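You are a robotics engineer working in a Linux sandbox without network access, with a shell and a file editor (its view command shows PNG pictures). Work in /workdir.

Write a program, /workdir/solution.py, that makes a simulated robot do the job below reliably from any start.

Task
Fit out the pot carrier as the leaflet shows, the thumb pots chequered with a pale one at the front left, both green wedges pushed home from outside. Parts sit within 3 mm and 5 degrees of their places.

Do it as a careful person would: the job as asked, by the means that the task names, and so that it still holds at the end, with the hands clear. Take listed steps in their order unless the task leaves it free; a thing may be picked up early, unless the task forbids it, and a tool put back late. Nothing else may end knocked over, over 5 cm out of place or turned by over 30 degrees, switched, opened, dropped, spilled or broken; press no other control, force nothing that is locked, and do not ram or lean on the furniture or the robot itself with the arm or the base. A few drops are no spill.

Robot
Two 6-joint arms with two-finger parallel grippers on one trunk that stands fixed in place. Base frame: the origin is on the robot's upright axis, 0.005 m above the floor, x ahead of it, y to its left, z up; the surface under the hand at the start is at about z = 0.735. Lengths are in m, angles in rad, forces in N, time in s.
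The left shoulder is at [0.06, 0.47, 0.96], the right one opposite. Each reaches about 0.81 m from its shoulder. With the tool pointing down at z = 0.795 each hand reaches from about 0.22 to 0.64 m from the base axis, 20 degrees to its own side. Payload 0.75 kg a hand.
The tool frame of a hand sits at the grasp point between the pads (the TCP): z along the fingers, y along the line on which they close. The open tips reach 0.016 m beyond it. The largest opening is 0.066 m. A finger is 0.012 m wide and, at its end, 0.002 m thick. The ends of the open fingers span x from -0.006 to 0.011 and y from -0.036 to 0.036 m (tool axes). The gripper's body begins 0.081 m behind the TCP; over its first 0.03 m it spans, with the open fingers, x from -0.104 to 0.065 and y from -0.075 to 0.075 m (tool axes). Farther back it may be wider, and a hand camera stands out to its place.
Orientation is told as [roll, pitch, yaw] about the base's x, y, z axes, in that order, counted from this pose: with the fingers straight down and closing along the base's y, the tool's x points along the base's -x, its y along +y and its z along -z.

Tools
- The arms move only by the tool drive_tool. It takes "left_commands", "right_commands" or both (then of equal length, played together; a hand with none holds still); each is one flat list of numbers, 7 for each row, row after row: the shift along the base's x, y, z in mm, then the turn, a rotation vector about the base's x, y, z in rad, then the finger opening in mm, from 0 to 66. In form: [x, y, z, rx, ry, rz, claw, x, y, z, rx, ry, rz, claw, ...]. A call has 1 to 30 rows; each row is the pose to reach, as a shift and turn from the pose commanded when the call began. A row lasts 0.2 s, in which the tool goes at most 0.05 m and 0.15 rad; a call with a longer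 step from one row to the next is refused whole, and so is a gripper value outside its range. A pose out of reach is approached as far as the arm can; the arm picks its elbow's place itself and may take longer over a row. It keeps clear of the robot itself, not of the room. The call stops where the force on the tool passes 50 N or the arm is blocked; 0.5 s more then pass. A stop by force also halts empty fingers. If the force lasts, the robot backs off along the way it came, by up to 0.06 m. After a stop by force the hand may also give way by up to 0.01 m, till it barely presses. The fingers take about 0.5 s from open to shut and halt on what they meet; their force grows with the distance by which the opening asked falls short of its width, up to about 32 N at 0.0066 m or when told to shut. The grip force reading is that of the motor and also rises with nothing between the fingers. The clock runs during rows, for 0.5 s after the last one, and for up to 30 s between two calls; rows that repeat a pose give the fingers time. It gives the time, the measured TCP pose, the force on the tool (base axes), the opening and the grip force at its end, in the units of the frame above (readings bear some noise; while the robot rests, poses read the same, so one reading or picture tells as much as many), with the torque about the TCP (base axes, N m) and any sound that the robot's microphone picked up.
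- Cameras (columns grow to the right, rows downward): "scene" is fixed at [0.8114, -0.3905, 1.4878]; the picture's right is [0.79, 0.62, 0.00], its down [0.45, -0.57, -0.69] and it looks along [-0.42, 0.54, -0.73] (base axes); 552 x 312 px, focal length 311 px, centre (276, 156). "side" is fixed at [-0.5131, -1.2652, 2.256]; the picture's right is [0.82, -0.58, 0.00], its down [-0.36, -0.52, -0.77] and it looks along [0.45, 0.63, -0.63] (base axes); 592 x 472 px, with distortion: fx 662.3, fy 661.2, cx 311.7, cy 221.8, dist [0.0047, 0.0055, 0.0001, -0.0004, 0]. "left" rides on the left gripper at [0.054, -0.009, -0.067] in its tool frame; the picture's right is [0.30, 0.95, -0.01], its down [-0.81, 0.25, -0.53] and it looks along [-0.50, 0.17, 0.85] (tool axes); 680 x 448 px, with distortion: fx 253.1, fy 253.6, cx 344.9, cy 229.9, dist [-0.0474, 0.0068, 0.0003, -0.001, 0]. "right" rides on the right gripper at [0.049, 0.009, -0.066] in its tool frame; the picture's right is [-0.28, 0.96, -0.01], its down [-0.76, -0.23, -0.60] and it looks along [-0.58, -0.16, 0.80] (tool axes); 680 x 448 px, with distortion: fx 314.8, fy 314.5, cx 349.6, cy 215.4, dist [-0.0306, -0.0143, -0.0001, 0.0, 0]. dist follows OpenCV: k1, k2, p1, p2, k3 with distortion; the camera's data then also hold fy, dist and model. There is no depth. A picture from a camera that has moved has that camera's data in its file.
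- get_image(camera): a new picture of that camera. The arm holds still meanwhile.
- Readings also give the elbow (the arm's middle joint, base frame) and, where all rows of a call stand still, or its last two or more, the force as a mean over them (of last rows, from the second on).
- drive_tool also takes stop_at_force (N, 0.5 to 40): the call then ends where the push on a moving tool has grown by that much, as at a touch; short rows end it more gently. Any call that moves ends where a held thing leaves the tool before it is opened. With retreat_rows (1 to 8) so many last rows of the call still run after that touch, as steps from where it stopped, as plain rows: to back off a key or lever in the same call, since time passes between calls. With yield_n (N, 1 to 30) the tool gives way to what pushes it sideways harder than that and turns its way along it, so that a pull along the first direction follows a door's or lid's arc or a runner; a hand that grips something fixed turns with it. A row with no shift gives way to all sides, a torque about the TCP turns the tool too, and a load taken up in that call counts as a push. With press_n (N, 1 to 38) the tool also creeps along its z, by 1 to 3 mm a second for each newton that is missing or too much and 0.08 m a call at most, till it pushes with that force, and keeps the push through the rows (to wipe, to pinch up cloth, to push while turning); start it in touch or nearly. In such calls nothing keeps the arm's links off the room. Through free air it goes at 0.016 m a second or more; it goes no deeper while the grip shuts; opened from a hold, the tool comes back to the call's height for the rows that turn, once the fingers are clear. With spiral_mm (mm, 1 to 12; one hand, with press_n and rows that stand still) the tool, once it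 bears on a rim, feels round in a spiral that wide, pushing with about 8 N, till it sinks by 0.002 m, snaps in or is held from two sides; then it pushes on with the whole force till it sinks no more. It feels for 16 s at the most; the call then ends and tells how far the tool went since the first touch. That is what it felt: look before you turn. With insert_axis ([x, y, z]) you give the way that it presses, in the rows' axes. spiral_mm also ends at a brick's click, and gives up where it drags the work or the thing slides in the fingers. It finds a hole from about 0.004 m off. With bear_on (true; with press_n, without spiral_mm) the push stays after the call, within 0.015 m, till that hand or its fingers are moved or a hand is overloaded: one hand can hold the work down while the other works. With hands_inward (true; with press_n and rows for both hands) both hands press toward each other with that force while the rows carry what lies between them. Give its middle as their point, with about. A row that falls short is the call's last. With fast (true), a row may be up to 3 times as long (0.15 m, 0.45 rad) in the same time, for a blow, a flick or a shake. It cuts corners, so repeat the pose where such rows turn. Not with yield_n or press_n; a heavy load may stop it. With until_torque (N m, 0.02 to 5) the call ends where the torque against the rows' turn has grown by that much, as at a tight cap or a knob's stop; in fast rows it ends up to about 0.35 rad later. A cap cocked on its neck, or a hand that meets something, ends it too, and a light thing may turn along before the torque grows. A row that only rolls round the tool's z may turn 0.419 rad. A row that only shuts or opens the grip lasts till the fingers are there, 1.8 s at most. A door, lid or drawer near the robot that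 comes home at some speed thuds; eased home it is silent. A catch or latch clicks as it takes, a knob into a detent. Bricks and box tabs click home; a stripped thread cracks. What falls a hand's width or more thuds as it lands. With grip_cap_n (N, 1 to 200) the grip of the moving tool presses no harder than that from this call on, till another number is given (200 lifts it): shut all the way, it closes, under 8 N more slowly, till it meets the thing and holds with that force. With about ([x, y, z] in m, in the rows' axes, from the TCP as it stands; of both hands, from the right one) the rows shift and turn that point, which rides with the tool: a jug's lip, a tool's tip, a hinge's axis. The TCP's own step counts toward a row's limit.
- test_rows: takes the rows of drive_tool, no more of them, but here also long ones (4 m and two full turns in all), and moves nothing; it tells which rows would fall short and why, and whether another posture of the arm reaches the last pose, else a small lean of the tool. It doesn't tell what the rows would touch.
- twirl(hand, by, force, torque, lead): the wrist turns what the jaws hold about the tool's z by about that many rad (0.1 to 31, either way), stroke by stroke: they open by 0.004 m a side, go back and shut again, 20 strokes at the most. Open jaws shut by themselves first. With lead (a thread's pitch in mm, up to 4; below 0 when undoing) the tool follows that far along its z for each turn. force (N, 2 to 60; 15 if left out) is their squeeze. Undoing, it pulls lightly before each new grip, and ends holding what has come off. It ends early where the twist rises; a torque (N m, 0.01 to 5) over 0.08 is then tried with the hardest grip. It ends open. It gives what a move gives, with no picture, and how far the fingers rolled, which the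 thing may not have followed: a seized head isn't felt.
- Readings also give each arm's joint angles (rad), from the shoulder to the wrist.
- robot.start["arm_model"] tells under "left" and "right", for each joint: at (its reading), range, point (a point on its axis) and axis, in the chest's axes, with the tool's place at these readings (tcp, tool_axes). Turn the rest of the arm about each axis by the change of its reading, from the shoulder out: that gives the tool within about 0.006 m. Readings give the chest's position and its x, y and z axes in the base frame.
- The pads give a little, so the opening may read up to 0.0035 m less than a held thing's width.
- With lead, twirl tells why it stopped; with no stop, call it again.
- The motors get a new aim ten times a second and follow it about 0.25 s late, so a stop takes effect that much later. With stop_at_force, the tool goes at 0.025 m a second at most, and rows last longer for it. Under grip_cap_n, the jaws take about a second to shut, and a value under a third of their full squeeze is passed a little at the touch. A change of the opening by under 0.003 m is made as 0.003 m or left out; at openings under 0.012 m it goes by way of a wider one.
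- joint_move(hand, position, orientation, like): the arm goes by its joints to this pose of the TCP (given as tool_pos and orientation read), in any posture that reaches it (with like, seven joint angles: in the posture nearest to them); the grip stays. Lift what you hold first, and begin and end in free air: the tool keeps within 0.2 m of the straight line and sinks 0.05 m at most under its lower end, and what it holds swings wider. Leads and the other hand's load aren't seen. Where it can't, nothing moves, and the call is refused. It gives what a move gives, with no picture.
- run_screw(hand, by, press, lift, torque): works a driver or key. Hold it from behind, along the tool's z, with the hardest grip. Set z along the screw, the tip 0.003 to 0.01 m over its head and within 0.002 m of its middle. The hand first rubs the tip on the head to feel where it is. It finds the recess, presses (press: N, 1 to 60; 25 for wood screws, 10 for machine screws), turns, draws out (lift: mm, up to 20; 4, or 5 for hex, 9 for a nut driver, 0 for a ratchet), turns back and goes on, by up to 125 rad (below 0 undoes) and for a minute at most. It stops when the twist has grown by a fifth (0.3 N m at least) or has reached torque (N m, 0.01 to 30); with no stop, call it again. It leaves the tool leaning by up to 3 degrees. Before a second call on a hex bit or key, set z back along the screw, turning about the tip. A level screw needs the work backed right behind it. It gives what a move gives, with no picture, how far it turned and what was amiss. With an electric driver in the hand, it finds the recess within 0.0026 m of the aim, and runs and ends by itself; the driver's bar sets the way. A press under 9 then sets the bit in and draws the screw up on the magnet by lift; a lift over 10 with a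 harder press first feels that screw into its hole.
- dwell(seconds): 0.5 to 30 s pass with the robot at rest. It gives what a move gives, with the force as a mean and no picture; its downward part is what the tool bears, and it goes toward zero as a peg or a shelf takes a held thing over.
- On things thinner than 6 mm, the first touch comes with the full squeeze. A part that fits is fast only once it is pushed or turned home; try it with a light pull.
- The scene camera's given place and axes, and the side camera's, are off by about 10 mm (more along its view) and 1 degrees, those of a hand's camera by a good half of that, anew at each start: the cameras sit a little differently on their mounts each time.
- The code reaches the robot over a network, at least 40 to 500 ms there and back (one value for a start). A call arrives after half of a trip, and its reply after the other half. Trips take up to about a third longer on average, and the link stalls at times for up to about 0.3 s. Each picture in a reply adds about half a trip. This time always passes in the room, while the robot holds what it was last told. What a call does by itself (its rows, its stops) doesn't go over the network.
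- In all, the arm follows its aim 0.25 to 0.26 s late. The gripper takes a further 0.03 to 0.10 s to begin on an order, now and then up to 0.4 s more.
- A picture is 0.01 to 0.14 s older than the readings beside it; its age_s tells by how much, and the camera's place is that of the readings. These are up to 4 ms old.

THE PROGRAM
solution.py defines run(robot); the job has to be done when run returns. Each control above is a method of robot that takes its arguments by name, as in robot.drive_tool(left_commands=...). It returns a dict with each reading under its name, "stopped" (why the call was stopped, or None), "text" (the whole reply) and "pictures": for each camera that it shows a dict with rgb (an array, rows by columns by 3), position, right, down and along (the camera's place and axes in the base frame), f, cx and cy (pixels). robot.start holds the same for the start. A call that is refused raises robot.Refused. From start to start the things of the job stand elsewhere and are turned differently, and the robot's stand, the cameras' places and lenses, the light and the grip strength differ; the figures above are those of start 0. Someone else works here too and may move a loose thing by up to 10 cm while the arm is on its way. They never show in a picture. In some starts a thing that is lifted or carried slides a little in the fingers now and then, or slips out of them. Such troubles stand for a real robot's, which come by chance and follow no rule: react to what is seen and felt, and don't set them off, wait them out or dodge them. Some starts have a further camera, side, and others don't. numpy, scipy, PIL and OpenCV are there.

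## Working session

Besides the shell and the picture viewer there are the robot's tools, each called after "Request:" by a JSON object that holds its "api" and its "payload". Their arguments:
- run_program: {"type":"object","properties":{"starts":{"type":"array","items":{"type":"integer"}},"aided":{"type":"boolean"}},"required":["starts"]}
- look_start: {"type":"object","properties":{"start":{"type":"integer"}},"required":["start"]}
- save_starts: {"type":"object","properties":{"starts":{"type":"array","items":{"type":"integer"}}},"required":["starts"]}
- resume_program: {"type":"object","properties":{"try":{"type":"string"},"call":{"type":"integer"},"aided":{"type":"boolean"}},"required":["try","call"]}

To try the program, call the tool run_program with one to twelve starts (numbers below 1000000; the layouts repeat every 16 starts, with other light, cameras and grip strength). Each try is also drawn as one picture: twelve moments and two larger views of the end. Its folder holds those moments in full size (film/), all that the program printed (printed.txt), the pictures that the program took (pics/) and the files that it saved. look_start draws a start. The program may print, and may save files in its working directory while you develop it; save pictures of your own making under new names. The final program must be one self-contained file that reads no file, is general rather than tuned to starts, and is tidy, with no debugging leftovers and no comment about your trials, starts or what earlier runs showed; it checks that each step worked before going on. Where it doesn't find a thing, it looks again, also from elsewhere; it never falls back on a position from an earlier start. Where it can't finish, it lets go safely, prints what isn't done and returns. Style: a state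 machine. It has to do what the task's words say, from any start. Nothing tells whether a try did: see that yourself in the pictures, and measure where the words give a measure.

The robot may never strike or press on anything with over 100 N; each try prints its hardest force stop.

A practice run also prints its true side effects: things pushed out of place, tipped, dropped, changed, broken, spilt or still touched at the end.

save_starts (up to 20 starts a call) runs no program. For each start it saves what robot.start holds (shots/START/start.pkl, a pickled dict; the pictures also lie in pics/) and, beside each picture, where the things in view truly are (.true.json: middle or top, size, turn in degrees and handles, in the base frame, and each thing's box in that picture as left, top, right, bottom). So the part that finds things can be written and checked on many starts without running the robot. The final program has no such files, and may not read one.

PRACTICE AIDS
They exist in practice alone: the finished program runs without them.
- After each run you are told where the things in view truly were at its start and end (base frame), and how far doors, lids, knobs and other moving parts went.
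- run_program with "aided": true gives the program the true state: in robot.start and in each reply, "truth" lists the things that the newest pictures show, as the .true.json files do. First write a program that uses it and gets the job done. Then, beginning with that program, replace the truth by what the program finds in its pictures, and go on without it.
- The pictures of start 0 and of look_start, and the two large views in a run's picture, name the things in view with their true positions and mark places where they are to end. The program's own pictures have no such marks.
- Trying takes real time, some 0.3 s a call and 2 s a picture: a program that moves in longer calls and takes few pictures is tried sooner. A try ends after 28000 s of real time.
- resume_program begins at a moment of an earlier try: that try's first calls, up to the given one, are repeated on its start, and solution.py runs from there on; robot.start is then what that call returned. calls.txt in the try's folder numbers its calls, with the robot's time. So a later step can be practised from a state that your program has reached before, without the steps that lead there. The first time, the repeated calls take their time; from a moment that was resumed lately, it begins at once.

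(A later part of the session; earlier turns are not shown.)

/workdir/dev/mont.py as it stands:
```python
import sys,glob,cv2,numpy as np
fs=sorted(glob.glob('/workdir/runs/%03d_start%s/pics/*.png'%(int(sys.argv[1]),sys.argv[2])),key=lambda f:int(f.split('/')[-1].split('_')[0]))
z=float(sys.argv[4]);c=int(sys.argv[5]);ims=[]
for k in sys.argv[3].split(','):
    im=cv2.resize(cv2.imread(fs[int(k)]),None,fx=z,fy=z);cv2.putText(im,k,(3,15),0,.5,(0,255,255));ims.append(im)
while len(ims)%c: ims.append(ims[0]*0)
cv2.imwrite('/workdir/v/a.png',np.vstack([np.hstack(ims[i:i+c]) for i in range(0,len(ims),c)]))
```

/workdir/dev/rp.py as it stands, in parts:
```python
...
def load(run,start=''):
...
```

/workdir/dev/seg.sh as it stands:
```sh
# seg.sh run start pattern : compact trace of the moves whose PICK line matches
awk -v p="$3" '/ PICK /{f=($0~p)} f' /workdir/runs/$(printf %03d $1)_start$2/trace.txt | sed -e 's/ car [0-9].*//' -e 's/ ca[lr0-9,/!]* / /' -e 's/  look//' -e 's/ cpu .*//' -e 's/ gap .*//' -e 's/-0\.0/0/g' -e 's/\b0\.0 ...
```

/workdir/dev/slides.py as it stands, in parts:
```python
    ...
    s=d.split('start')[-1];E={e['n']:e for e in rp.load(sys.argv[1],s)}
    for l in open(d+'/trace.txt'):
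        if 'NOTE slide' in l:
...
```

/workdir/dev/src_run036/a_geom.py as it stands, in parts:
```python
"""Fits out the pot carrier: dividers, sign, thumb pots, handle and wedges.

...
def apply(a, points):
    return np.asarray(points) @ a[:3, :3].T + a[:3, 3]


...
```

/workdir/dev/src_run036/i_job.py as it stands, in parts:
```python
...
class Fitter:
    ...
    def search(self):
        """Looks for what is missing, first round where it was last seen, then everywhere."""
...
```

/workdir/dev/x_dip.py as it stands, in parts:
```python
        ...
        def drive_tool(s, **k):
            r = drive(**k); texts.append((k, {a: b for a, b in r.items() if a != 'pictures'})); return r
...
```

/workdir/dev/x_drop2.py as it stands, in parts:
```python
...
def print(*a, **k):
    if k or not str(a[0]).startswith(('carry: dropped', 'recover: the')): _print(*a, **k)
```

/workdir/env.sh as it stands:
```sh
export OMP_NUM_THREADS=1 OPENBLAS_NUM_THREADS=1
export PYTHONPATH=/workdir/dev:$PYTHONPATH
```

View /workdir/v/a.png

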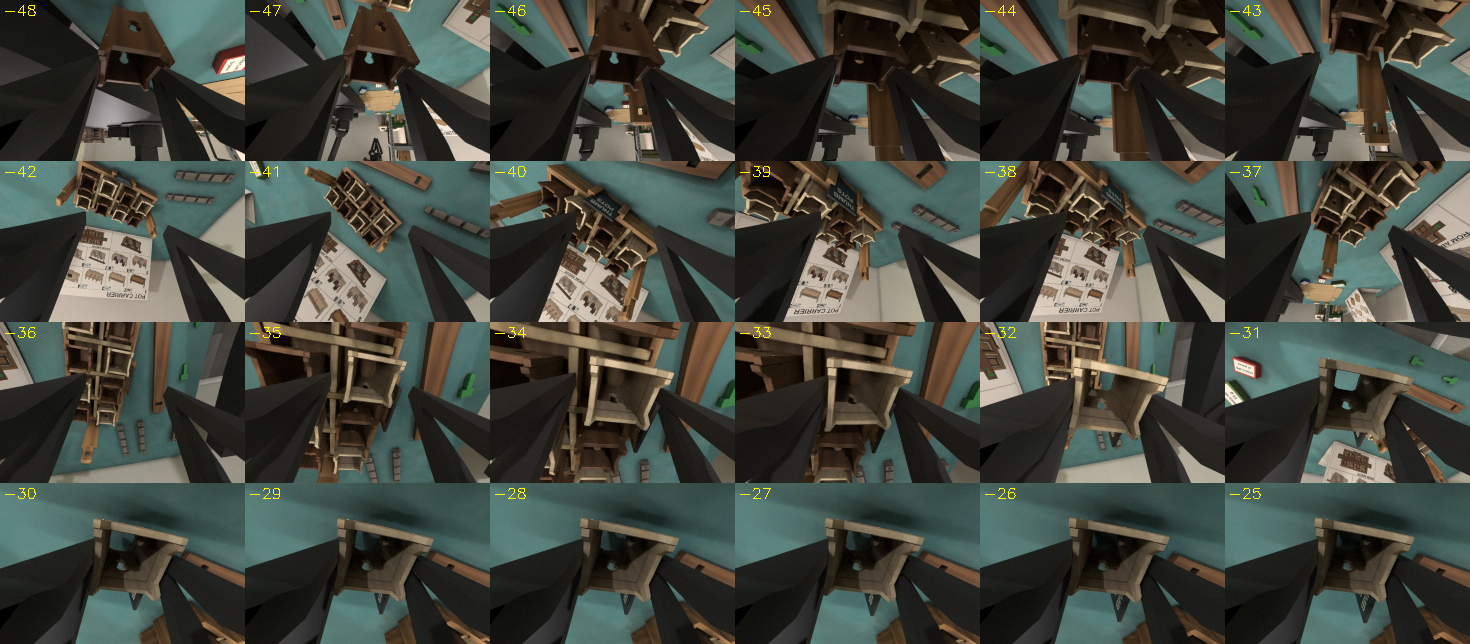

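```bash
cd /workdir && . env.sh && python3 - <<'EOF'
import numpy as np
P={'p4b':(466,112,-113),'d4f':(415,139,-114),'d1b':(552,275,67),'p2b':(522,222,-115),'p1f':(497,302,65),'d3b':(496,166,66),'d2f':(471,248,-113),'p3f':(443,193,64)}
o=np.array([483.5,207]);a=np.radians(-115.65);R=np.array([[np.cos(a),-np.sin(a)],[np.sin(a),np.cos(a)]]);s=np.hypot(53,110)/124
for k,v in P.items():
    l=(np.array(v[:2])-o)@R;h=np.array([(int(k[1])-2.5)*62,31 if k[2]=='b' else -31])*s
    print(k,(l-h).round(1),round((v[2]+115.65+90)%180-90,1))
EOF
sed -n 1,345p src/g_plan.py
```

```text
p4b [ 1.6 -5.2] 2.7
d4f [-0.6 -1.8] 1.7
d1b [0.6 1.8] 2.6
p2b [ 0.3 -2.3] 0.7
p1f [0.1 1.6] 0.6
d3b [ 1.  -1.5] 1.6
d2f [-1.   1.5] 2.7
p3f [-0.4  0.1] -0.4


# ---------------------------------------------------------------- seats, grips and plans

class Seat:
    """Where a part is to be set down: its pose on a parent, and the way in.

    The part comes from the direction `way`. Its gates are the distances from home, in mm of the
    drawings, at which it has to enter a narrow opening.
    """

    def __init__(self, name, kind, parent, home, gates=(), way=UP, pale=None):
        self.name, self.kind, self.parent, self.home = name, kind, parent, home
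        self.gates, self.own_way, self.pale = np.array(gates) * MM, np.array(way, float), pale
        self.entry = max(self.gates, default=(RIM - FLOOR) * MM * (parent.kind == "carrier"))
        self.tight = len(gates) > 0
        self.part, self.tries = None, 0

    @property
    def way(self):
        return self.parent.place[:3, :3] @ self.own_way

    def places(self, scale):
        """All the poses in which the part looks as it should."""
        homes = [self.home @ twin for twin in twins(self.kind)]
        return [self.parent.place @ pose(home[:3, 3] * scale, home[:3, :3]) for home in homes]

    def twin_of(self, place):
        return np.argmax([np.trace((inv(home) @ place)[:3, :3]) for home in self.places(1)])

    def nearest(self, place, scale):
        return self.places(scale)[self.twin_of(place)]


@functools.lru_cache(None)
def twins(kind):
    """The turns that leave a part as it looks."""
    rolled = pose(UP * SOLIDS[kind].high[2], rot_x(np.pi))
    others = {"wedge": [rolled], "handle": [HALF_TURN, rolled, HALF_TURN @ rolled]}
    return [np.eye(4)] + others.get(kind, [HALF_TURN])


def leaflet_steps(carrier):
    """The carrier's seats in the leaflet's order."""
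    def seat(name, kind, x, y, z, yaw, *gates, **more):
        return Seat(name, kind, carrier, flat_pose(x * MM, y * MM, z * MM, yaw), gates, **more)

    seats = [seat("long divider", "long divider", 0, 0, FLOOR, 0, RIM - FLOOR)]
    for name, x in (("middle", 0), ("left", -PITCH), ("right", PITCH)):
        seats.append(seat(name + " short divider", "short divider", x, 0, FLOOR, np.pi / 2,
                          RIM - FLOOR, NOTCH))
    seats.append(seat("sign", "sign", 0, SIGN_SLOT, FLOOR, 0, RIM - FLOOR))
    for pale, column in itertools.product((True, False), range(4)):
        front = (column % 2 == 0) == pale
        name = f"{'pale' if pale else 'dark'} pot {column + 1} at the {'front' if front else 'back'}"
        seats.append(seat(name, "pot", (column - 1.5) * PITCH, PITCH / (-2 if front else 2), FLOOR,
                          0, pale=pale))
    seats.append(seat("handle", "handle", 0, 0, SHOULDER_TOP, 0, TENON_TOP - 1 - SHOULDER_TOP))
    for name, side in (("left", -1), ("right", 1)):
        seats.append(seat(name + " wedge", "wedge", side * (POST_OUT + WEDGE_NECK), 0,
                          SHOULDER_TOP + HANDLE_THICK, np.pi * (side > 0), 27.1, way=(side, 0, 0)))
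    return seats


PINCH = np.array([TIP_MIDDLE, 0, TIP - 4]) * MM
AT_PINCH = pose(PINCH)


class Purpose(enum.Enum):
    CARRY = enum.auto()
    TOW = enum.auto()
    SLIDE = enum.auto()
    HAND_OVER = enum.auto()


class Grip:
    """A way to hold a part. The finger ends reach down to `foot` and close along `across`."""

    def __init__(self, foot, across, up, tilt, width, cost):
        self.width, self.cost = width, cost + (tilt / (50 * DEG)) ** 2
        self.point = foot + up * (4 * np.cos(tilt) + 5.3 * abs(np.sin(tilt))) * MM
        along = rot_exp(across * tilt) @ -up
        rot = np.array([np.cross(across, along), across, along]).T
        self.local = pose(self.point - rot @ PINCH, rot)

    def tool(self, place, slack):
        """The tool's pose where the closing fingers have yet to turn the part by the slack."""
        point, across = apply(place, self.point), place[:3, :3] @ self.local[:3, 1]
        axis = unit(np.cross(UP, across)) if self.width < 0.01 else UP
        return pose(point, rot_exp(axis * slack)) @ pose(-point) @ place @ self.local


def carrying_sites(kind):
    """Where a part can be held: foot, closing line, width and cost."""
    return {
        "long divider": [((x, 0, 15), Y_AXIS, 7.8, (x / 45) ** 2)
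                         for x in (-80, -42, -20, 20, 42, 80)],
        "short divider": [((x, 0, z), Y_AXIS, 7.8, (x / 45) ** 2 + (z - 15) / 2)
                          for x in (-42, -26, 0, 26, 42) for z in (15, 21.5)],
        "sign": [((x, 0, SIGN_HIGH - 17.5), Y_AXIS, 3.9, (x / 20) ** 2) for x in (-14, 0, 14)],
        "pot": [((0, 0, POT_RIM - depth), across, width - depth / 6, (20 - depth) / 6)
                for across, width in ((X_AXIS, 43), (Y_AXIS, 44)) for depth in (12, 20)],
        "handle": [((x, 0, 2.5), Y_AXIS, 33.8, (x / 22) ** 2) for x in (-40, -18, 0, 18, 40)],
        "wedge": [((-16, 0, 2.8), Y_AXIS, 19.6, 0)],
    }[kind]


def towing_sites(kind):
    if kind == "handle":
        return [((x, 0, 2.5), Y_AXIS, 33.8, 0) for x in (-157, -115, 115, 157)]
    return [((x, 0, TENON_TOP - 13), *how) for x in (-134.4, 134.4)
            for how in ((Y_AXIS, 20, 0), (X_AXIS, 10, 3))]


def fallen_sites(kind, up):
    if kind == "pot":
        return [(UP * 17 - up * 3, across, 35, 0) for across in (X_AXIS, Y_AXIS) if not across @ up]
    half_long, half_thick, high = SOLIDS[kind].high / MM
    spots = {"sign": (12, 22), "short divider": (22, 36, 50), "long divider": (20, 42, 84)}[kind]
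    sites = [((x * side, 0, high / 2), UP, high, (x / 45) ** 2) for x in spots for side in (1, -1)]
    if kind == "sign":
        sites += [((0, 0, z), X_AXIS, 2 * half_long, 2) for z in (8, 20, 32, 46)]
    return [(foot - up * depth * half_thick, across, width, cost + 4 * (0.5 - depth))
            for foot, across, width, cost in sites for depth in (0.5, 0.1)]


def pressing_sites(kind, up):
    """Spots just over a fallen part, for fingers that are shut."""
    middle, half = SOLIDS[kind].middle / MM, (SOLIDS[kind].high - SOLIDS[kind].middle) / MM
    over, shares = (1.5, (0,)) if kind == "pot" and not up[2] else (4, (-0.6, -0.25, 0.25, 0.6))
    return [(middle + up * (half + over) + X_AXIS * half * share, across, 0, (2 * share) ** 2)
            for share in shares for across in np.eye(3) if not across @ up]


def has_fallen(part):
    return part.kind in TOPPLED and part.place[2, 2] < np.cos(45 * DEG)


def grips_at(sites, up, scale):
    return [Grip(np.array(foot) * MM * scale, across * flip, up, tilt * DEG, width * MM * scale, cost)
            for foot, across, width, cost in sites
            for flip in (1, -1) for tilt in (-55, 55, *range(-60, 61, 10))]


def grips_for(part, scale, purpose):
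    kind, up = part.kind, UP
    if purpose in (Purpose.HAND_OVER, Purpose.SLIDE):
        up = max((X_AXIS, -X_AXIS, Y_AXIS, -Y_AXIS, -UP) if kind == "pot" else (Y_AXIS, -Y_AXIS),
                 key=lambda side: side @ part.place[2, :3])
        sites = pressing_sites(kind, up) if purpose is Purpose.SLIDE else fallen_sites(kind, up)
    else:
        sites = towing_sites(kind) if purpose is Purpose.TOW else carrying_sites(kind)
    grips = grips_at(sites, up, scale)
    for grip in grips if kind == "wedge" else ():
        lean_over_tenon = max(0, 0.1 - grip.local[0, 2])
        grip.cost += (lean_over_tenon / 0.4) ** 2
    underside = min(part.solid.corners @ up)
    return [grip for grip in grips if min(apply(grip.local, PALM.corners) @ up) > underside + 0.009]


class Move:
    """One hand takes a part with a grip and sets it into a seat, tows it there or hands it on."""

    def __init__(self, hand, part, grip, slack, opening, seat, twin, purpose):
        self.hand, self.part, self.grip, self.slack = hand, part, grip, slack
        self.opening, self.seat, self.twin, self.purpose = opening, seat, twin, purpose
        self.start, self.hold = part.place, grip.local @ AT_PINCH
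        self.troubles, self.drifts = 0, []

    def shapes(self, scene):
        """The room that the move takes at both of its ends."""
        place, chain = self.seat.places(scene.scale)[self.twin], self.hand.chain
        return (chain.shapes(self.grip.tool(self.start, self.slack), self.opening)
                + chain.shapes(place @ self.grip.local, self.opening)
                + [scene.shape(self.part, place)])


def rise_of(tool):
    """The steepest way up that stays in the plane between the fingers."""
    return unit(UP - tool[:3, 1] * tool[2, 1])


def table_seat(scene, kind, place):
    local = inv(scene.table.place) @ place
    return Seat("table", kind, scene.table, pose(local[:3, 3] / scene.scale, local[:3, :3]))


def strain_along(hand, tools, way, spare=0.0):
    moved = tools.copy()
    moved[..., :3, 3] += way
    return np.maximum(hand.chain.strain(tools, spare), hand.chain.strain(moved, spare))


LET_GO, RACK, WITHIN_HANDLE = 0.011, 0.018, 0.028
NO_PLAN = (np.inf, None)


class Planner:
    """Weighs the ways to move one part by the arm's posture and by the room that the hand has.

    A hold is a hand with a grip. Movable bodies may be in the way, at a price.
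    """

    def __init__(self, scene, part, movable=(), purpose=Purpose.CARRY):
        self.scene, self.part, self.movable, self.purpose = scene, part, movable, purpose
        self.others = scene.shapes([part, *movable])
        self.holds = list(itertools.product(scene.hands.values(),
                                            grips_for(part, scene.scale, purpose)))
        loose = scene.shape(part).corners()[:, 2].min() < scene.table_z + 2.3 * MM
        self.slacks = (0, -10, 10, -20, 20, -28, 28, -36, 36) if loose else (0, -7, 7)
        if purpose is not Purpose.CARRY or part.kind == "handle":
            self.slacks = (0,)
        self.spare = 0.003 * isinstance(part.parent, Hand)

    def in_the_way(self, shapes):
        return [body for body in self.movable
                if clearance(shapes, [self.scene.shape(body)], 0.008) < 0.008]

    def crowding(self, hand, tool, gap, place):
        scene, spare, own = self.scene, self.spare, [self.scene.shape(self.part, place)]
        shapes = hand.chain.shapes(tool, gap)
        body = room_for(scene, shapes[2:], self.others + own, 0.025)
        if body + spare < 0.005 or (not spare and clearance(shapes[:2], own, 0.003) < 0.003):
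            return np.inf
        fingers = clearance(shapes[:2], self.others, 0.007)
        corners = np.concatenate([shape.corners() for shape in shapes[:2]]) - UP * scene.table_z
        if min(fingers - 0.0005, corners[:, 2].min()) + spare < 0:
            return np.inf
        on_rack = corners[:, 2] < np.minimum(RACK, scene.ground.height[scene.ground.cells(corners)])
        return (((0.025 - body) / 0.01) ** 2 + ((0.007 - fingers) / 0.004) ** 2
                + 30 * scene.ground.risk(shapes[2], scene.table_z) + 0.25 * on_rack.sum()
                + 7 * len(self.in_the_way(shapes + own)))

    def pick(self, hand, grip):
        """The cost of taking the part where it is, with the best slack and opening."""
        options, place = [], self.part.place
        on_handle = self.part.kind == "wedge" and self.part.parent.kind == "carrier"
        widest = 0 if self.purpose is Purpose.SLIDE else WITHIN_HANDLE if on_handle else OPEN
        for slack in np.array(self.slacks) * DEG:
            cost = strain_along(hand, grip.tool(place, slack), UP * 0.01) + abs(slack) / (6 * DEG)
            cost += (slack / (14 * DEG)) ** 2 * (self.part.kind == "pot")
            options += [(cost + extra, (slack, min(widest, grip.width + 2 * margin * MM)))
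                        for margin, extra in ((13, 0), (9, 0.2), (5.5, 0.8), (3.8, 2.5))]
        return cheapest(options, lambda o: self.crowding(hand, grip.tool(place, o[0]), o[1], place))

    def put(self, hand, grip, seat):
        """The cost of setting the part into a seat, and which way round that is best done."""
        places = seat.places(self.scene.scale)
        costs = strain_along(hand, places @ grip.local, seat.way * (seat.entry + 0.012), self.spare)
        return cheapest(zip(costs, itertools.count()), lambda k: self.crowding(
            hand, places[k] @ grip.local, grip.width + LET_GO, places[k]))

    def distrust(self, hand, grip):
        """A cost for holds like those with which this part has given trouble."""
        ways = [offset(failed.local, grip.local) / np.repeat((0.015, 0.3), 3)
                for its_hand, failed in self.part.failed_holds if its_hand is hand]
        return sum(3 * np.exp(-way @ way) for way in ways)

    def picks(self):
        """Cost, slack and opening for each hold that can take the part where it is."""
        found = {hold: self.pick(*hold) for hold in self.holds}
        return {hold: (cost + hold[1].cost + self.distrust(*hold), how)
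                for hold, (cost, how) in found.items() if how}

    def move(self, hold, seat, twin=0):
        return Move(hold[0], self.part, hold[1], *self.picks[hold][1], seat, twin, self.purpose)

    def direct(self, seat):
        """The cost of the best single move into the seat, and that move."""
        put = functools.lru_cache(None)(lambda hold: self.put(*hold, seat))
        options = [(cost, hold) for hold, (cost, _) in self.picks.items()]
        cost, hold = cheapest(options, lambda hold: 1.5 * put(hold)[0])
        return (cost, self.move(hold, seat, put(hold)[1])) if hold else NO_PLAN

    def free_places(self):
        """Poses at which the part may stand on bare table."""
        scene, ground = self.scene, self.scene.ground
        room = ground.room(self.others)
        places = np.array([flat_pose(x, y, scene.table_z, yaw)
                           for x, y in ground.spots[::2, ::2][room[::2, ::2] > 0.025]
                           for yaw in np.arange(0, 2 * np.pi, np.pi / 8)]).reshape(-1, 4, 4)
        outline = self.part.solid.outline[::3] * scene.scale
        spare = room[ground.cells(outline @ places[:, :2, :3].transpose(0, 2, 1)
                                  + places[:, None, :2, 3])].min(1)
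        return places[spare > 0.012], (0.02 / spare[spare > 0.012]) ** 2

    def best_stop(self, *stages, keep_off=()):
        """The best pose on the table for a hold of each stage: cost, pose and the first hold.

        A stage gives the cost so far for each of its holds.
        """
        places, bounds = self.free_places()
        apart = np.linalg.norm(places - self.part.place, axis=1)
        bounds += 2 * apart[:, 3]
        if not self.spare:
            bounds[(apart[:, 3] < 0.015) & (apart[:, 0] < 0.25)] = np.inf
        tables = []
        for costs in stages:
            holds = sorted(costs, key=costs.get)[:20]
            table = np.array([costs[hand, grip] + strain_along(hand, places @ grip.local, UP * 0.03)
                              for hand, grip in holds]).reshape(len(holds), len(places))
            bounds += table.min(0, initial=np.inf)
            tables.append((holds, table))

        def chosen(k):
            for holds, table in tables:
                options = [(table[h, k] - table[:, k].min(), holds[h])
                           for h in np.argsort(table[:, k])[:3]]
                yield cheapest(options, lambda hold: self.crowding(
                    hold[0], places[k] @ hold[1].local, min(OPEN, hold[1].width + 0.02), places[k]))

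        def further_cost(k):
            if clearance([self.scene.shape(self.part, places[k])], keep_off, 0.04) < 0.04:
                return np.inf
            return sum(cost for cost, _ in chosen(k))

        cost, k = cheapest([(bounds[k], k) for k in np.argsort(bounds)[:1500]], further_cost)
        if k is None:
            return np.inf, None, None
        return cost, table_seat(self.scene, self.part.kind, places[k]), next(chosen(k))[1]

    def onto_table(self, *later_stages, keep_off=()):
        firsts = {hold: cost for hold, (cost, _) in self.picks.items()}
        cost, stop, hold = self.best_stop(firsts, *later_stages, keep_off=keep_off)
        return (cost + 2.5, self.move(hold, stop)) if stop else NO_PLAN

    def puts(self, seat):
        return {hold: 1.5 * self.put(*hold, seat)[0] + hold[1].cost for hold in self.holds}

    def by_way_of_table(self, seat):
        """The cost of the best pair of moves with a stop on the table, and the first of them."""
        return self.onto_table(self.puts(seat)) if self.picks else NO_PLAN


def best_of(plans):
    return min(plans, key=lambda plan: plan[0], default=NO_PLAN)


class Meeting:
    """Weighs the poses in mid-air at which one hand can take a fallen part over from the other.

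    A taker that can't seat the part stands it on the table. The sign can't stand, so it is then
    taken by its side and handed back.
    """
```

```bash
cd /workdir && . env.sh && python3 dev/mont.py 36 226 -45,-44,-43,-42,-41,-35 0.68 3
```

```text
(no output)
```

View /workdir/v/a.png

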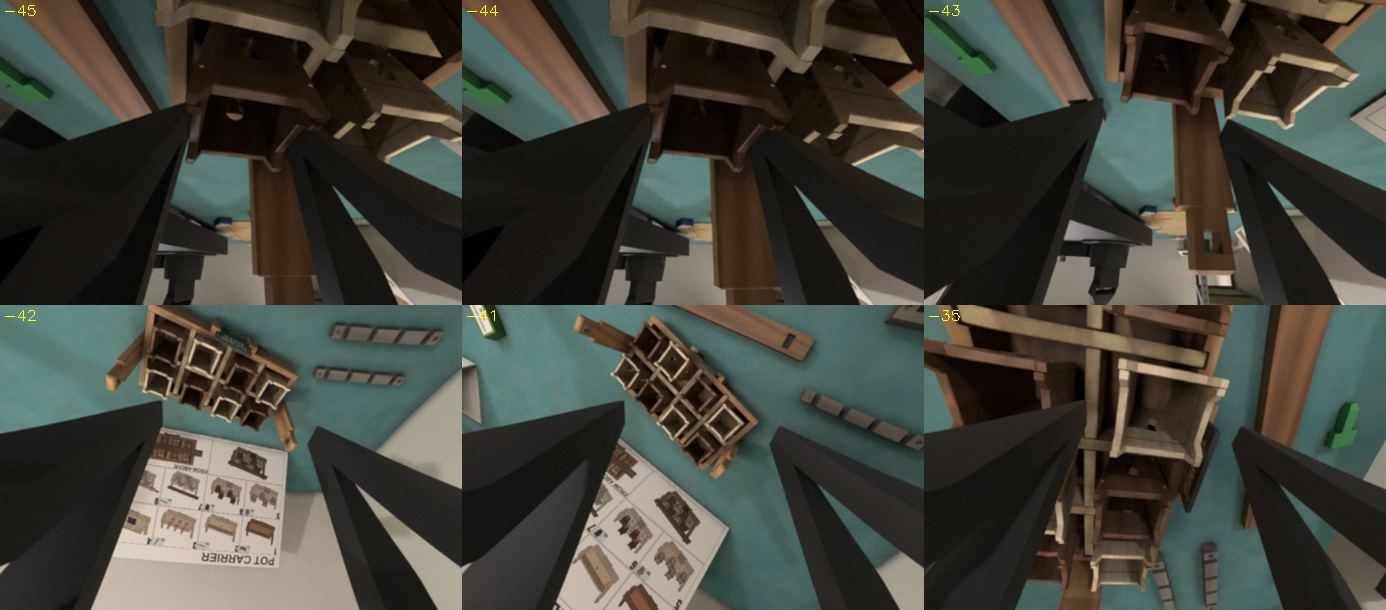

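```bash
cd /workdir && . env.sh && cat dev/rp.py && cat > dev/potjump.py <<'EOF'
# potjump.py runs... : jumps of seated pots in the carrier's frame
import sys,glob,rp,numpy as np,re
for run in sys.argv[1:]:
  for d in sorted(glob.glob(f'/workdir/runs/{int(run):03d}_*')):
    s=d.split('start')[1];L=rp.load(run,s);tr=[l.split() for l in open(d+'/trace.txt')]
    last={};ln={}
    for e in L:
        T=e.get('truth') or [];C=[t for t in T if 'pot carrier' in t['name']]
        if not C: continue
        C=C[0];a=np.radians(C['yaw']);R=np.array([[np.cos(a),-np.sin(a),0],[np.sin(a),np.cos(a),0],[0,0,1]])
        for t in T:
            if 'thumb pot' not in t['name']: continue
            l=(np.array(t['centre'])-C['centre'])*1000@R
            if abs(l[0])>115 or abs(l[1])>55 or l[2]>-32: continue
            k='%d%s'%(np.floor(l[0]/60)+3,'b' if l[1]>4 else 'f')
            if k in last and np.linalg.norm((l-last[k])[:2])>2.6:
                pk=[x for x in tr if x[1]=='PICK' and int(x[0])<e['n']][-1];pk=' '.join(pk)
                if 'pot %s at the %s'%(k[0],k[1]) not in pk:
                    print(run,s,ln[k],e['n'],k,(l-last[k])[:2].round(1),re.sub(r' at \[.*\]| cpu.*','',pk))
            last[k]=l;ln[k]=e['n']
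EOF
cd dev && python3 potjump.py 22 23 24 26 30; python3 -c "
import rp
L=rp.load(30,116);print([e['truth'][0] for e in L if e.get('truth')][40])"
```

```text
import pickle,glob,cv2,os
def load(run,start=''):
    d=glob.glob(f'/workdir/runs/{int(run):03d}_start{start if start!="" else "*"}')[0];f=open(d+'/log.pkl','rb');L=[]
    while True:
        try: L.append(pickle.load(f))
        except Exception: break
    fs=sorted(glob.glob(d+'/pics/*.png'),key=lambda f:int(os.path.basename(f).split('_')[0]))
    L[0]['files']={c:f'{d}/pics/000_{c}.png' for c in L[0]['pictures']};fs=[f for f in fs if not os.path.basename(f).startswith('000_')]
    for e,f in zip([e for e in L if e['call']=='get_image'],fs): e['files']={e['kw']['camera']:f}
    L[0]['start']=int(d.split('start')[-1].split('_')[0]);L[0]['dir']=d
    return L
def full(e):
    return {**e,'pictures':{c:{**p,'rgb':cv2.imread(e['files'][c])[:,:,::-1].copy()} for c,p in e['pictures'].items()}}
23 90 670 671 2f [-3.8  2.3] 633 PICK dark pot 3 at the back -> dark pot 3 at the back left x 0 tilt 40 slack 0 open 66
23 94 953 954 1b [ 0.2 -2.7] 909 PICK right wedge -> right wedge left x -16 tilt 40 slack 0 open 45
24 101 658 659 1f [-3.  -1.1] 636 PICK dark pot 2 at the front -> dark pot 2 at the front left x 0 tilt 0 slack 0 open 66
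24 102 771 772 3f [-7.9  1.8] 749 PICK dark pot 4 at the front -> dark pot 4 at the front left x 0 tilt 40 slack 0 open 65
24 97 1004 1005 3b [-4.4  0.4] 993 PICK left wedge -> left wedge left x -15 tilt 0 slack 0 open 45
24 97 1004 1005 3f [-4.5  0.4] 993 PICK left wedge -> left wedge left x -15 tilt 0 slack 0 open 45
24 97 1004 1005 4f [-5.4 -0.6] 993 PICK left wedge -> left wedge left x -15 tilt 0 slack 0 open 45
24 97 1004 1005 4b [-4.4 -0.7] 993 PICK left wedge -> left wedge left x -15 tilt 0 slack 0 open 45
24 97 1008 1009 3b [4.  0.1] 993 PICK left wedge -> left wedge left x -15 tilt 0 slack 0 open 45
24 97 1008 1009 4b [3.  0.1] 993 PICK left wedge -> left wedge left x -15 tilt 0 slack 0 open 45
24 97 1009 1010 3b [-3.9 -0.2] 993 PICK left wedge -> left wedge left x -15 tilt 0 slack 0 open 45
24 97 1009 1010 3f [ 2.7 -3.3] 993 PICK left wedge -> left wedge left x -15 tilt 0 slack 0 open 45
24 97 1009 1010 4f [-4.  -2.2] 993 PICK left wedge -> left wedge left x -15 tilt 0 slack 0 open 45
24 97 1009 1010 4b [-5.8 -1.7] 993 PICK left wedge -> left wedge left x -15 tilt 0 slack 0 open 45
24 97 1011 1012 3f [ 1.7 -2.6] 993 PICK left wedge -> left wedge left x -15 tilt 0 slack 0 open 45
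24 97 1004 1015 2f [-5.9 14. ] 993 PICK left wedge -> left wedge left x -15 tilt 0 slack 0 open 45
24 97 1014 1015 3f [-9.3 19.6] 993 PICK left wedge -> left wedge left x -15 tilt 0 slack 0 open 45
24 97 1014 1015 4f [-10.7  15.3] 993 PICK left wedge -> left wedge left x -15 tilt 0 slack 0 open 45
24 97 1014 1015 4b [0.5 8.2] 993 PICK left wedge -> left wedge left x -15 tilt 0 slack 0 open 45
24 97 1016 1017 2f [ 3.5 -8.7] 993 PICK left wedge -> left wedge left x -15 tilt 0 slack 0 open 45
24 97 1016 1017 3f [ 4.8 -8.9] 993 PICK left wedge -> left wedge left x -15 tilt 0 slack 0 open 45
24 97 1016 1017 4f [ 5.5 -8.9] 993 PICK left wedge -> left wedge left x -15 tilt 0 slack 0 open 45
24 97 1016 1017 4b [ 0.8 -4.2] 993 PICK left wedge -> left wedge left x -15 tilt 0 slack 0 open 45
24 97 1018 1019 3b [-4.1 -7.9] 993 PICK left wedge -> left wedge left x -15 tilt 0 slack 0 open 45
24 97 1018 1019 3f [ 0.5 -9.5] 993 PICK left wedge -> left wedge left x -15 tilt 0 slack 0 open 45
24 97 1018 1019 4f [-0.3 -9.2] 993 PICK left wedge -> left wedge left x -15 tilt 0 slack 0 open 45
24 97 1018 1019 4b [-4.7 -6.7] 993 PICK left wedge -> left wedge left x -15 tilt 0 slack 0 open 45
24 97 1004 1020 1f [-5.3 -4.5] 993 PICK left wedge -> left wedge left x -15 tilt 0 slack 0 open 45
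24 97 1018 1020 2f [ 12.2 -11.2] 993 PICK left wedge -> left wedge left x -15 tilt 0 slack 0 open 45
24 97 1019 1020 3b [13.1  0.5] 993 PICK left wedge -> left wedge left x -15 tilt 0 slack 0 open 45
24 97 1004 1020 2b [ 9.9 -9. ] 993 PICK left wedge -> left wedge left x -15 tilt 0 slack 0 open 45
24 97 1019 1020 3f [13.8 -0.9] 993 PICK left wedge -> left wedge left x -15 tilt 0 slack 0 open 45
24 97 1004 1020 1b [-2.9 -7.8] 993 PICK left wedge -> left wedge left x -15 tilt 0 slack 0 open 45
24 97 1019 1020 4f [18.4  0.1] 993 PICK left wedge -> left wedge left x -15 tilt 0 slack 0 open 45
24 97 1019 1020 4b [16.5  0.8] 993 PICK left wedge -> left wedge left x -15 tilt 0 slack 0 open 45
26 105 622 623 3f [-0.3 -4. ] 590 PICK dark pot 3 at the back -> dark pot 3 at the back left x 0 tilt 20 slack 0 open 65
26 109 717 718 2b [ 6.  -1.1] 684 PICK dark pot 1 at the back -> dark pot 1 at the back left x 0 tilt 30 slack 0 open 65
26 109 814 815 2b [-12.    1.2] 793 PICK dark pot 3 at the back -> dark pot 3 at the back left x 0 tilt 0 slack 0 open 65
26 109 1024 1025 1f [ 0.4 -2.6] 981 PICK right wedge -> right wedge left x -16 tilt 20 slack 0 open 45
26 109 1024 1025 1b [-0.6 -2.6] 981 PICK right wedge -> right wedge left x -16 tilt 20 slack 0 open 45
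26 113 840 841 4b [3.  0.2] 801 PICK right wedge -> right wedge right x -15 tilt 40 slack 0 open 45
30 121 541 542 1f [-4.3 -4.7] 491 PICK dark pot 1 at the back -> dark pot 1 at the back left x 0 tilt 20 slack 0 open 65
{'name': 'pot carrier', 'centre': [0.551, 0.155, 0.814], 'size': [0.267, 0.138, 0.15], 'yaw': -109.0, 'tilt': 0, 'foot_top_z': [0.74, 0.889]}
```

```bash
cd /workdir && sed -n '/^class Chain/,$p' src/a_geom.py | sed -n '/def shapes/,/def /p' | head -40; grep -n "PALM\|CAMERA\|FINGER" src/*.py | head -20; cat src/h_eyes.py
```

```text
src/b_parts.py:105:FINGER_END = layer(-0.9, 9.4, 0, 0.5, TIP) + layer(-15.4, 22.9, 4.0, 10, -26)
src/b_parts.py:107:FINGER = [layer(-1.2, 9.4, 0, 2.5, TIP) + KNUCKLE,
src/b_parts.py:109:FINGERS = {side: Solid([np.array(piece) * (1, side, 1) for piece in FINGER], 4) for side in (1, -1)}
src/b_parts.py:110:PALM = Solid([box(-35, 30, -75, 75, -102, -79), box(-40, 30, -32, 32, -225, -102),
src/b_parts.py:118:    return Solid(mirrored([np.array(FINGER_END) + (0, gap / MM / 2, 0)], 1))
src/b_parts.py:123:            for side, solid in FINGERS.items()]
src/b_parts.py:210:        return finger_shapes(tool, gap) + [Shape(PALM, tool), Shape(LINK, pose(points[2], forearm))]
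src/g_plan.py:158:    return [grip for grip in grips if min(apply(grip.local, PALM.corners) @ up) > underside + 0.009]


# ---------------------------------------------------------------- looking

def about_pinch(part, spread):
    """A covariance that is given at the finger ends, told in the held part's own axes."""
    carry = adjoint(inv(part.local) @ AT_PINCH)
    return carry @ spread @ carry.T


SEATED_PLAY = {"long divider": doubt((0.7, 0.4, 1.5), (0.5, 0.7, 0.2)),
               "short divider": doubt((0.7, 0.4, 1.5), (0.5, 1.3, 0.4)),
               "sign": doubt((0.7, 0.4, 2), (0.7, 1, 0.7)),
               "pot": doubt((3, 3, 0.7), (0.7, 0.7, 4)),
               "handle": doubt((0.7, 0.7, 1.5), (1.5, 0.6, 0.2)),
               "wedge": doubt((3, 0.7, 1), (2, 2, 3))}
PLAY_BETWEEN_PADS = {"long divider": (0.05, 0.1), "short divider": (0.05, 0.1), "sign": (0.03, 0.02)}


def jolt(body):
    """How far a body may have moved since it was last seen, given what holds it."""
    if body.askew:
        half, to_middle = (body.solid.high - body.solid.low) / 2, adjoint(pose(body.solid.middle))
        levers = np.sqrt(half @ half - half ** 2)
        return to_middle @ doubt(3, 3 * MM / levers / DEG) @ to_middle.T
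    if isinstance(body.parent, Hand):
        across, tilt = PLAY_BETWEEN_PADS.get(body.kind, (0.3, 2))
        return about_pinch(body, doubt((3, across, 3), (tilt, 4, tilt)))
    if body.kind == "carrier":
        return doubt((3, 3, 0.05), (0.02, 0.02, 1.2))
    if body.kind == "stand":
        return doubt(0.5, 0.1)
    if body.parent.kind == "stand":
        return doubt((0.7, 0.5, 0.4), (0.3, 0.3, 0.5))
    if body.parent.kind == "carrier":
        return SEATED_PLAY[body.kind]
    return in_own_axes(doubt((5, 5, 0.3), (0.15, 0.15, min(8, 0.25 / body.solid.radius))), body.place)


class Eyes:
    """Takes the hand cameras to where they can see, and keeps the scene up to date."""

    SPOTS = {"left": ((0.33, 0.18), (0.5, 0.1), (0.58, 0.25), (0.66, 0.44), (0.5, 0.5), (0.31, 0.48)),
             "right": ((0.33, -0.12), (0.55, -0.12), (0.52, 0.12), (0.35, 0.1))}

    def __init__(self, scene, arms):
        self.scene, self.arms = scene, arms
        self.random = np.random.default_rng(0)

    def look(self, hand, *focus, wide=False, second=None):
        """Takes a picture and fits the bodies in focus; if wide, all the others nearby too.

        A second hand adds its picture of the same moment.
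        """
        scene, pictures = self.scene, [self.arms[h].snap() for h in (hand, second) if h]
        bases = [body.parent for body in focus if body.parent in scene.bodies]
        focus = list(dict.fromkeys([*bases, *focus]))
        near = [body for body in scene.bodies if wide and body not in focus
                and np.linalg.norm((body.place - pictures[0].camera)[:3, 3]) < 0.42]
        for body in scene.bodies:
            body.fits = []
        for body in sorted(focus + near, key=lambda body: body.kind != "carrier"):
            body.seen = scene.see(pictures, body, jolt(body) if body in focus else None)
            if body.seen is False:
                body.seen = scene.see(pictures, body, jolt(body) * (6 if body in focus else 1))
            if body.seen:
                body.misses = 0
            elif sum(fit.count for fit in body.fits) > 80:
                body.misses += 1
        if wide:
            self.map_ground(pictures)
        return pictures[0]

    def map_ground(self, pictures):
        for picture in pictures:
            self.scene.ground.take_in(picture, self.scene.table_z)
        for body in self.scene.bodies:
            if not isinstance(body.parent, Hand):
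                self.scene.ground.account_for(self.scene.shape(body), RACK * (body.kind in SLATS))

    def go_see(self, hand, points, distance, slant, **wishes):
        """Takes a hand to a viewpoint; False if there is none within its reach."""
        arm = self.arms[hand]
        if not self.scene.held_by(hand):
            arm.open_aloft(OPEN)
        tool = viewpoint(self.scene, arm, points, distance, slant, **wishes)
        return tool is not None and arm.travel(tool)

    def make_room(self, hand):
        """Sends the other hand out of the way; where this one hems it in, this one goes first."""
        other = self.arms[self.scene.other_hand(hand)]
        if not other.park() and self.arms[hand].park():
            other.park()

    def scan(self, hand, spots):
        """Pictures of the table round each spot, from changing sides."""
        pictures, sides = [], []
        self.make_room(hand)
        for x, y in spots:
            middle = np.array([x, y, self.scene.table_z + 0.02])
            points = middle + np.array(list(itertools.product((-0.07, 0, 0.07), (-0.1, 0, 0.1), (0,))))
            if self.go_see(hand, points, 0.33, 25, floor=0.23, unlike=[middle + s for s in sides[-2:]]):
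                pictures.append(self.look(hand, wide=True))
                sides.append(pictures[-1].camera[:3, 3] - middle)
        return pictures

    def scan_table(self, scatter=0.0):
        return [picture for name, spots in self.SPOTS.items() for picture in self.scan(
            self.scene.hands[name], self.random.normal(spots, scatter))]

    def nearest_hand(self, point):
        return min(self.arms, key=lambda hand: np.linalg.norm(hand.chain.shoulder - point))

    def scan_round(self, point):
        hand, turn = self.nearest_hand(point), self.random.uniform(0, 2 * np.pi)
        return self.scan(hand, [(point + rot_z(turn + k * np.pi / 2)[:, 0] * 0.06)[:2]
                                for k in range(4)])

    def settle(self, pictures):
        """Maps the ground anew from pictures that were taken before the arms' errors were known."""
        scene = self.scene
        scene.ground = Ground(scene.own_width)
        with scene.looking_back():
            for picture in pictures:
                scene.recall(picture)
        self.map_ground(pictures)
        scene.ground.find_wall()

    def find_missing(self, pictures, earlier_searches=0, lost_kinds=()):
        """Searches the pictures for all the parts that aren't known, less strictly each time."""
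        scene, least = self.scene, 0.72 - 0.02 * earlier_searches
        with scene.looking_back():
            for kind in COUNTS:
                if kind == "sign" and not scene.of_kind("stand"):
                    for stand in find_parts(scene, pictures, "sign in stand", 1, least):
                        stand.kind = "stand"
                        scene.add(kind, shifted(stand.place, UP * STAND_FLOOR * MM),
                                  doubt((0.7, 0.4, 0.4), (1.5, 0.3, 0.5)), stand)
                elif kind != "sign" and scene.missing(kind):
                    find_parts(scene, pictures, kind, scene.missing(kind), least)
            for kind in COUNTS:
                if kind in lost_kinds and scene.missing(kind):
                    find_parts(scene, pictures, kind, scene.missing(kind), least, fallen=True)
        self.map_ground([])

    def go_see_part(self, hand, part, place, distance, slant, **wishes):
        outline = self.scene.shape(part, place).outline()
        outline = outline[outline[:, 2] >= np.median(outline[:, 2])]
        return self.go_see(hand, outline[::max(1, len(outline) // 24)], distance, slant, but=[part],
                           facing=place[:3, 1] if part.kind in SLATS else None, **wishes)

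    def inspect(self, hand, part, views, also=()):
        """Looks at a part from that many sides; whether it showed."""
        eyes, shown = [], 0
        for _ in range(views + 1):
            distance = 0.15 + 0.6 * part.solid.radius
            if shown < views and self.go_see_part(hand, part, part.place, distance, 35, unlike=eyes):
                picture = self.look(hand, part, *also, wide=True)
                eyes.append(picture.camera[:3, 3])
                shown += bool(part.seen)
        return shown > 0
```

```bash
cd /workdir && . env.sh && sed -n 100,125p src/b_parts.py; show(){ echo "== $1 $2 $3"; awk -v n=$3 '$1>=n-7 && $1<=n+2' runs/0$1_start$2/trace.txt | sed -e 's/ car [0-9].*//' -e 's/ ca[lr0-9,/!]* / /' -e 's/  look//' -e 's/ cpu .*//' -e 's/ in\[.*//' | tail -5 | cut -c1-110; }; show 23 90 671; show 24 101 659; show 24 102 772; show 26 105 623; show 26 109 718; show 26 109 815; show 30 121 542
```

```text
# ---------------------------------------------------------------- drawings of the hand (mm)

TIP, TIP_MIDDLE = 16.1, 4.0
FINGER_END = layer(-0.9, 9.4, 0, 0.5, TIP) + layer(-15.4, 22.9, 4.0, 10, -26)
KNUCKLE = layer(-16, 23, 4, 18, -26)
FINGER = [layer(-1.2, 9.4, 0, 2.5, TIP) + KNUCKLE,
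          KNUCKLE + layer(-25, 31, 8, 26, -48) + layer(-25, 31, 11, 26, -80)]
FINGERS = {side: Solid([np.array(piece) * (1, side, 1) for piece in FINGER], 4) for side in (1, -1)}
PALM = Solid([box(-35, 30, -75, 75, -102, -79), box(-40, 30, -32, 32, -225, -102),
              box(-106, -40, -24, 24, -150, -95), box(30, 68, -30, 30, -90, -58)], 12)
LINK = Solid([box(-40, 40, -50, 50, -40, 330)], 20)
TRUNK = Solid([box(-200, 165, -570, 570, -260, -140)] + mirrored(
    [box(-45, 165, 365, 575, -140, -90) + layer(20, 100, 410, 530, 40)], 1), 20)


def finger_ends(gap):
    return Solid(mirrored([np.array(FINGER_END) + (0, gap / MM / 2, 0)], 1))


def finger_shapes(tool, gap):
    return [Shape(solid, shifted(tool, tool[:3, 1] * side * gap / 2))
            for side, solid in FINGERS.items()]


== 23 90 671
670 RELEASE
672 CHECK
673  l po88/420 [0.7 0.9 -0.3 | -0.2 -0.0 -0.1]
673 CHOOSE
673 PICK dark pot 4 at the front -> dark pot 4 at the front right at [ 0.525 -0.043  0.747] x 0 tilt 50 slack 
== 24 101 659
658 RELEASE
660 CHECK
661  l po80/420 [-0.3 1.0 -0.6 | 0.1 -0.3 -0.5]
661 CHOOSE
661 PICK dark pot 3 at the back -> table right at [ 0.579 -0.207  0.744] x 0 tilt 10 slack 0 open 66
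== 24 102 772
771 RELEASE
773 CHECK
774  l po85/420 [-0.3 0.1 0.4 | 0.0 -0.1 0.4]
774 CHOOSE
774 REVIEW
== 26 105 623
622 RELEASE
624 CHECK
625  l po90/420 [0.1 -0.2 -0.2 | -0.4 -0.0 0.3]
625 CHOOSE
625 PICK dark pot 4 at the front -> table right at [ 0.64  -0.005  0.74 ] x 0 tilt 55 slack -20 open 65
== 26 109 718
717 RELEASE
719 CHECK
720  l po78/420 [0.7 -1.0 0.5 | 0.1 0.0 0.2]
720 CHOOSE
720 PICK dark pot 2 at the front -> table right at [ 0.274 -0.157  0.745] x 0 tilt 0 slack 0 open 66
== 26 109 815
814 RELEASE
816 CHECK
817  l po81/420 [-0.1 -0.4 -0.3 | 0.1 -0.2 -0.1]
817 CHOOSE
817 PICK dark pot 4 at the front -> table right at [0.577 0.017 0.745] x 0 tilt 40 slack 0 open 66
== 30 121 542
541 RELEASE
543 CHECK
544  l po82/420 [0.1 -0.3 -0.0 | -0.0 0.2 0.1]
544 CHOOSE
544 PICK dark pot 2 at the front -> dark pot 2 at the front left at [ 0.412 -0.078  0.74 ] x 0 tilt 30 slack 0
```

```bash
cd /workdir/dev && . ../env.sh && python3 - <<'EOF'
import rp,numpy as np
np.set_printoptions(precision=1,suppress=True)
for r,s,n in [(23,90,671),(24,101,659),(24,102,772),(26,105,623),(26,109,718),(26,109,815),(30,121,542)]:
    E={e['n']:e for e in rp.load(r,s)};e=E[n];h='left'
    p=next(E[k] for k in range(n-1,0,-1) if h+'_tool_pos' in E[k]);a=E[n+1]
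    print(r,s,n,'gap',[round(x[h+'_finger_gap']*1000,1) for x in(p,e,a)],'cmd',round(e['kw'][h+'_commands'][6],1),'dpos',(np.array(e[h+'_tool_pos'])-p[h+'_tool_pos'])*1000,'drot',(np.array(e[h+'_orientation'])-p[h+'_orientation'])*57.3,'f',np.array(p[h+'_wrist_force']),np.array(e[h+'_wrist_force']))
    C=lambda x:np.array([t for t in x['truth'] if 'pot carrier' in t['name']][0]['centre'])*1000
    print('   carrier',C(e)-C(p))
EOF
```

```text
23 90 671 gap [38.9, 51.8, 51.8] cmd 51.5 dpos [ 0.   0.5 -1. ] drot [0.1 0.1 0.2] f [-0.8  2.3  2. ] [-0.9  1.3  1.7]
   carrier [0. 0. 0.]
24 101 659 gap [37.0, 51.1, 51.1] cmd 50.5 dpos [ 0.  -0.3 -0.4] drot [-0.1 -0.1  0. ] f [0.2 0.2 1.5] [ 1.1 -0.7  0.9]
   carrier [0. 0. 0.]
24 102 772 gap [38.4, 50.4, 50.4] cmd 50.1 dpos [ -3.    1.7 -11.2] drot [ 0.8  0.5 -0.9] f [0.1 0.  2.6] [ 3.8 -4.2  0.2]
   carrier [0. 0. 0.]
26 105 623 gap [38.1, 50.0, 50.0] cmd 50.0 dpos [ 0.   0.  -0.2] drot [ 0.  -0.1  0. ] f [ 1.6 -0.6  4.8] [ 1.5 -0.2  1.9]
   carrier [0. 0. 0.]
26 109 718 gap [37.8, 49.8, 49.8] cmd 49.7 dpos [ 0.1  0.4 -0.1] drot [-0.2  0.   0.1] f [-0.7  0.3  4.9] [-3.2  0.5  1.1]
   carrier [0. 0. 0.]
26 109 815 gap [37.8, 49.8, 49.8] cmd 49.7 dpos [-0.4 -0.2 -1.4] drot [0.1 0.1 0.1] f [ 0.4 -0.2  3.1] [-0.3  0.6  0.7]
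   carrier [0. 0. 0.]
30 121 542 gap [37.5, 49.5, 49.5] cmd 50.0 dpos [ 1.1 -0.6 -0.6] drot [-0.3  0.2  0.1] f [-1.7  1.2  4.3] [-1.4  1.5  1. ]
   carrier [0. 0. 0.]
```

```bash
cd /workdir/dev && . ../env.sh && cat > potrel.py <<'EOF'
# potrel.py runs... : at each pot release, room between finger and neighbour vs neighbour's jump
import sys,glob,rp,numpy as np,re
from scipy.spatial.transform import Rotation as Ro
rows=[]
for run in sys.argv[1:]:
  for d in sorted(glob.glob(f'/workdir/runs/{int(run):03d}_*')):
    s=d.split('start')[1];E={e['n']:e for e in rp.load(run,s)};pk=''
    for l in open(d+'/trace.txt'):
        if ' PICK ' in l: pk=l
        if ' RELEASE' in l and re.search(r'-> (pale|dark) pot',pk):
            n=int(l.split()[0]);h='left' if ' left at' in pk else 'right'
            k=next(k for k in range(n+1,n+6) if E[k]['call']=='get_image');a,b=E[n],E[k]
            p=next(E[j] for j in range(n,0,-1) if h+'_tool_pos' in E[j])
            P=lambda e:np.array([t['centre'] for t in e['truth'] if 'thumb pot' in t['name']]).reshape(-1,3)*1000
            A,B=P(a),P(b)
            if not len(A) or not len(B): continue
            own=A[np.linalg.norm(A-np.array(p[h+'_tool_pos'])*1000,axis=1).argmin()];y=Ro.from_euler('xyz',p[h+'_orientation']).apply([0,1,0])
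            oj=np.linalg.norm((B-own)[:,:2],axis=1).min()
            for q in A:
                if 45<abs((q-own)@y) and np.linalg.norm(q-own)<72:
                    rows.append((np.linalg.norm((q-own)[:2])-E[k-1][h+'_finger_gap']*500,p[h+'_finger_gap']*1000,np.linalg.norm((B-q)[:,:2],axis=1).min(),oj,int(run),int(s),n))
R=np.array(rows);R=R[R[:,2]<20];np.set_printoptions(precision=1,suppress=True)
print(len(R),'neighbours; room percentiles',np.percentile(R[:,0],(0,5,25,50,75)),'jumps >1.5:',(R[:,2]>1.5).sum(),'>2.5:',(R[:,2]>2.5).sum(),'own jump mean %.2f >1.5: %d'%(R[:,3].mean(),(R[:,3]>1.5).sum()));print(R[R[:,2]>1.5])
EOF
python3 potrel.py 22 23 24 26 30; grep -n "POT_" ../src/b_parts.py | head; sed -n '/^def pot/,/^$/p' ../src/b_parts.py
```

```text
211 neighbours; room percentiles [28.1 32.1 33.7 34.8 35.8] jumps >1.5: 10 >2.5: 8 own jump mean 0.48 >1.5: 2
[[ 31.1  38.1   3.    1.   23.   89.  523. ]
 [ 32.4  37.3   2.    1.   23.   95.  743. ]
 [ 35.5  37.    3.2   1.   24.  101.  658. ]
 [ 33.7  38.4   8.1   0.   24.  102.  771. ]
 [ 33.4  39.2   3.    1.   24.   97.  661. ]
 [ 31.2  38.1   4.    0.   26.  105.  622. ]
 [ 36.1  37.8   6.1   1.   26.  109.  717. ]
 [ 28.1  37.8  12.    1.4  26.  109.  814. ]
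 [ 30.4  37.5   6.4   0.   30.  121.  541. ]
 [ 32.9  39.2   2.2   1.   30.  125.  623. ]]
12:POT_RIM, POT_HIGH, POT_WALL, POT_TAPER = 61.35, 67.6, 3.73, 0.083
53:        return 15.7 + POT_TAPER * z, 16.32 + POT_TAPER * z
57:        return layer(a - POT_WALL, a, -b if corner is None else b - corner, b, z)
60:        a, b = np.subtract(half(z), (POT_WALL, 0))
61:        return layer(-a if corner is None else a + POT_WALL - corner, a, b - POT_WALL, b, z)
63:    corner = [end_wall(POT_RIM, 6.2) + end_wall(POT_HIGH, 2.67), end_wall(0, 3) + end_wall(5, 7.4),
64:              side_wall(POT_RIM, 10.65) + side_wall(POT_HIGH, 6.8),
66:    return Solid(mirrored([end_wall(5) + end_wall(POT_RIM)], 0)
67:                 + mirrored([side_wall(5) + side_wall(POT_RIM)], 1)
def pot_solid():
    """A tapered square tube with horns and feet; its keyholes look along x."""
    def half(z):
        return 15.7 + POT_TAPER * z, 16.32 + POT_TAPER * z
```

```bash
cd /workdir && cat > dev/x_open.py <<'EOF'
import numpy as np
STEPS = STEPS_HERE
def run(robot):
    P=lambda e:np.array([t['centre'] for t in e['truth'] if 'thumb pot' in t['name']]).reshape(-1,3)*1000
    A=P(robot.start)
    for claws in STEPS:
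        r=robot.drive_tool(left_commands=[v for c in claws for v in (0,0,0,0,0,0,c)])
        print(claws,r['left_finger_gap'],np.linalg.norm(P(r)[None]-A[:,None],axis=2).min(1).round(1),[t['tilt'] for t in r['truth'] if 'thumb pot' in t['name']])
EOF
sed 's/STEPS_HERE/[[49.7]*4]/' dev/x_open.py > solution.py
```

```text
(no output)
```

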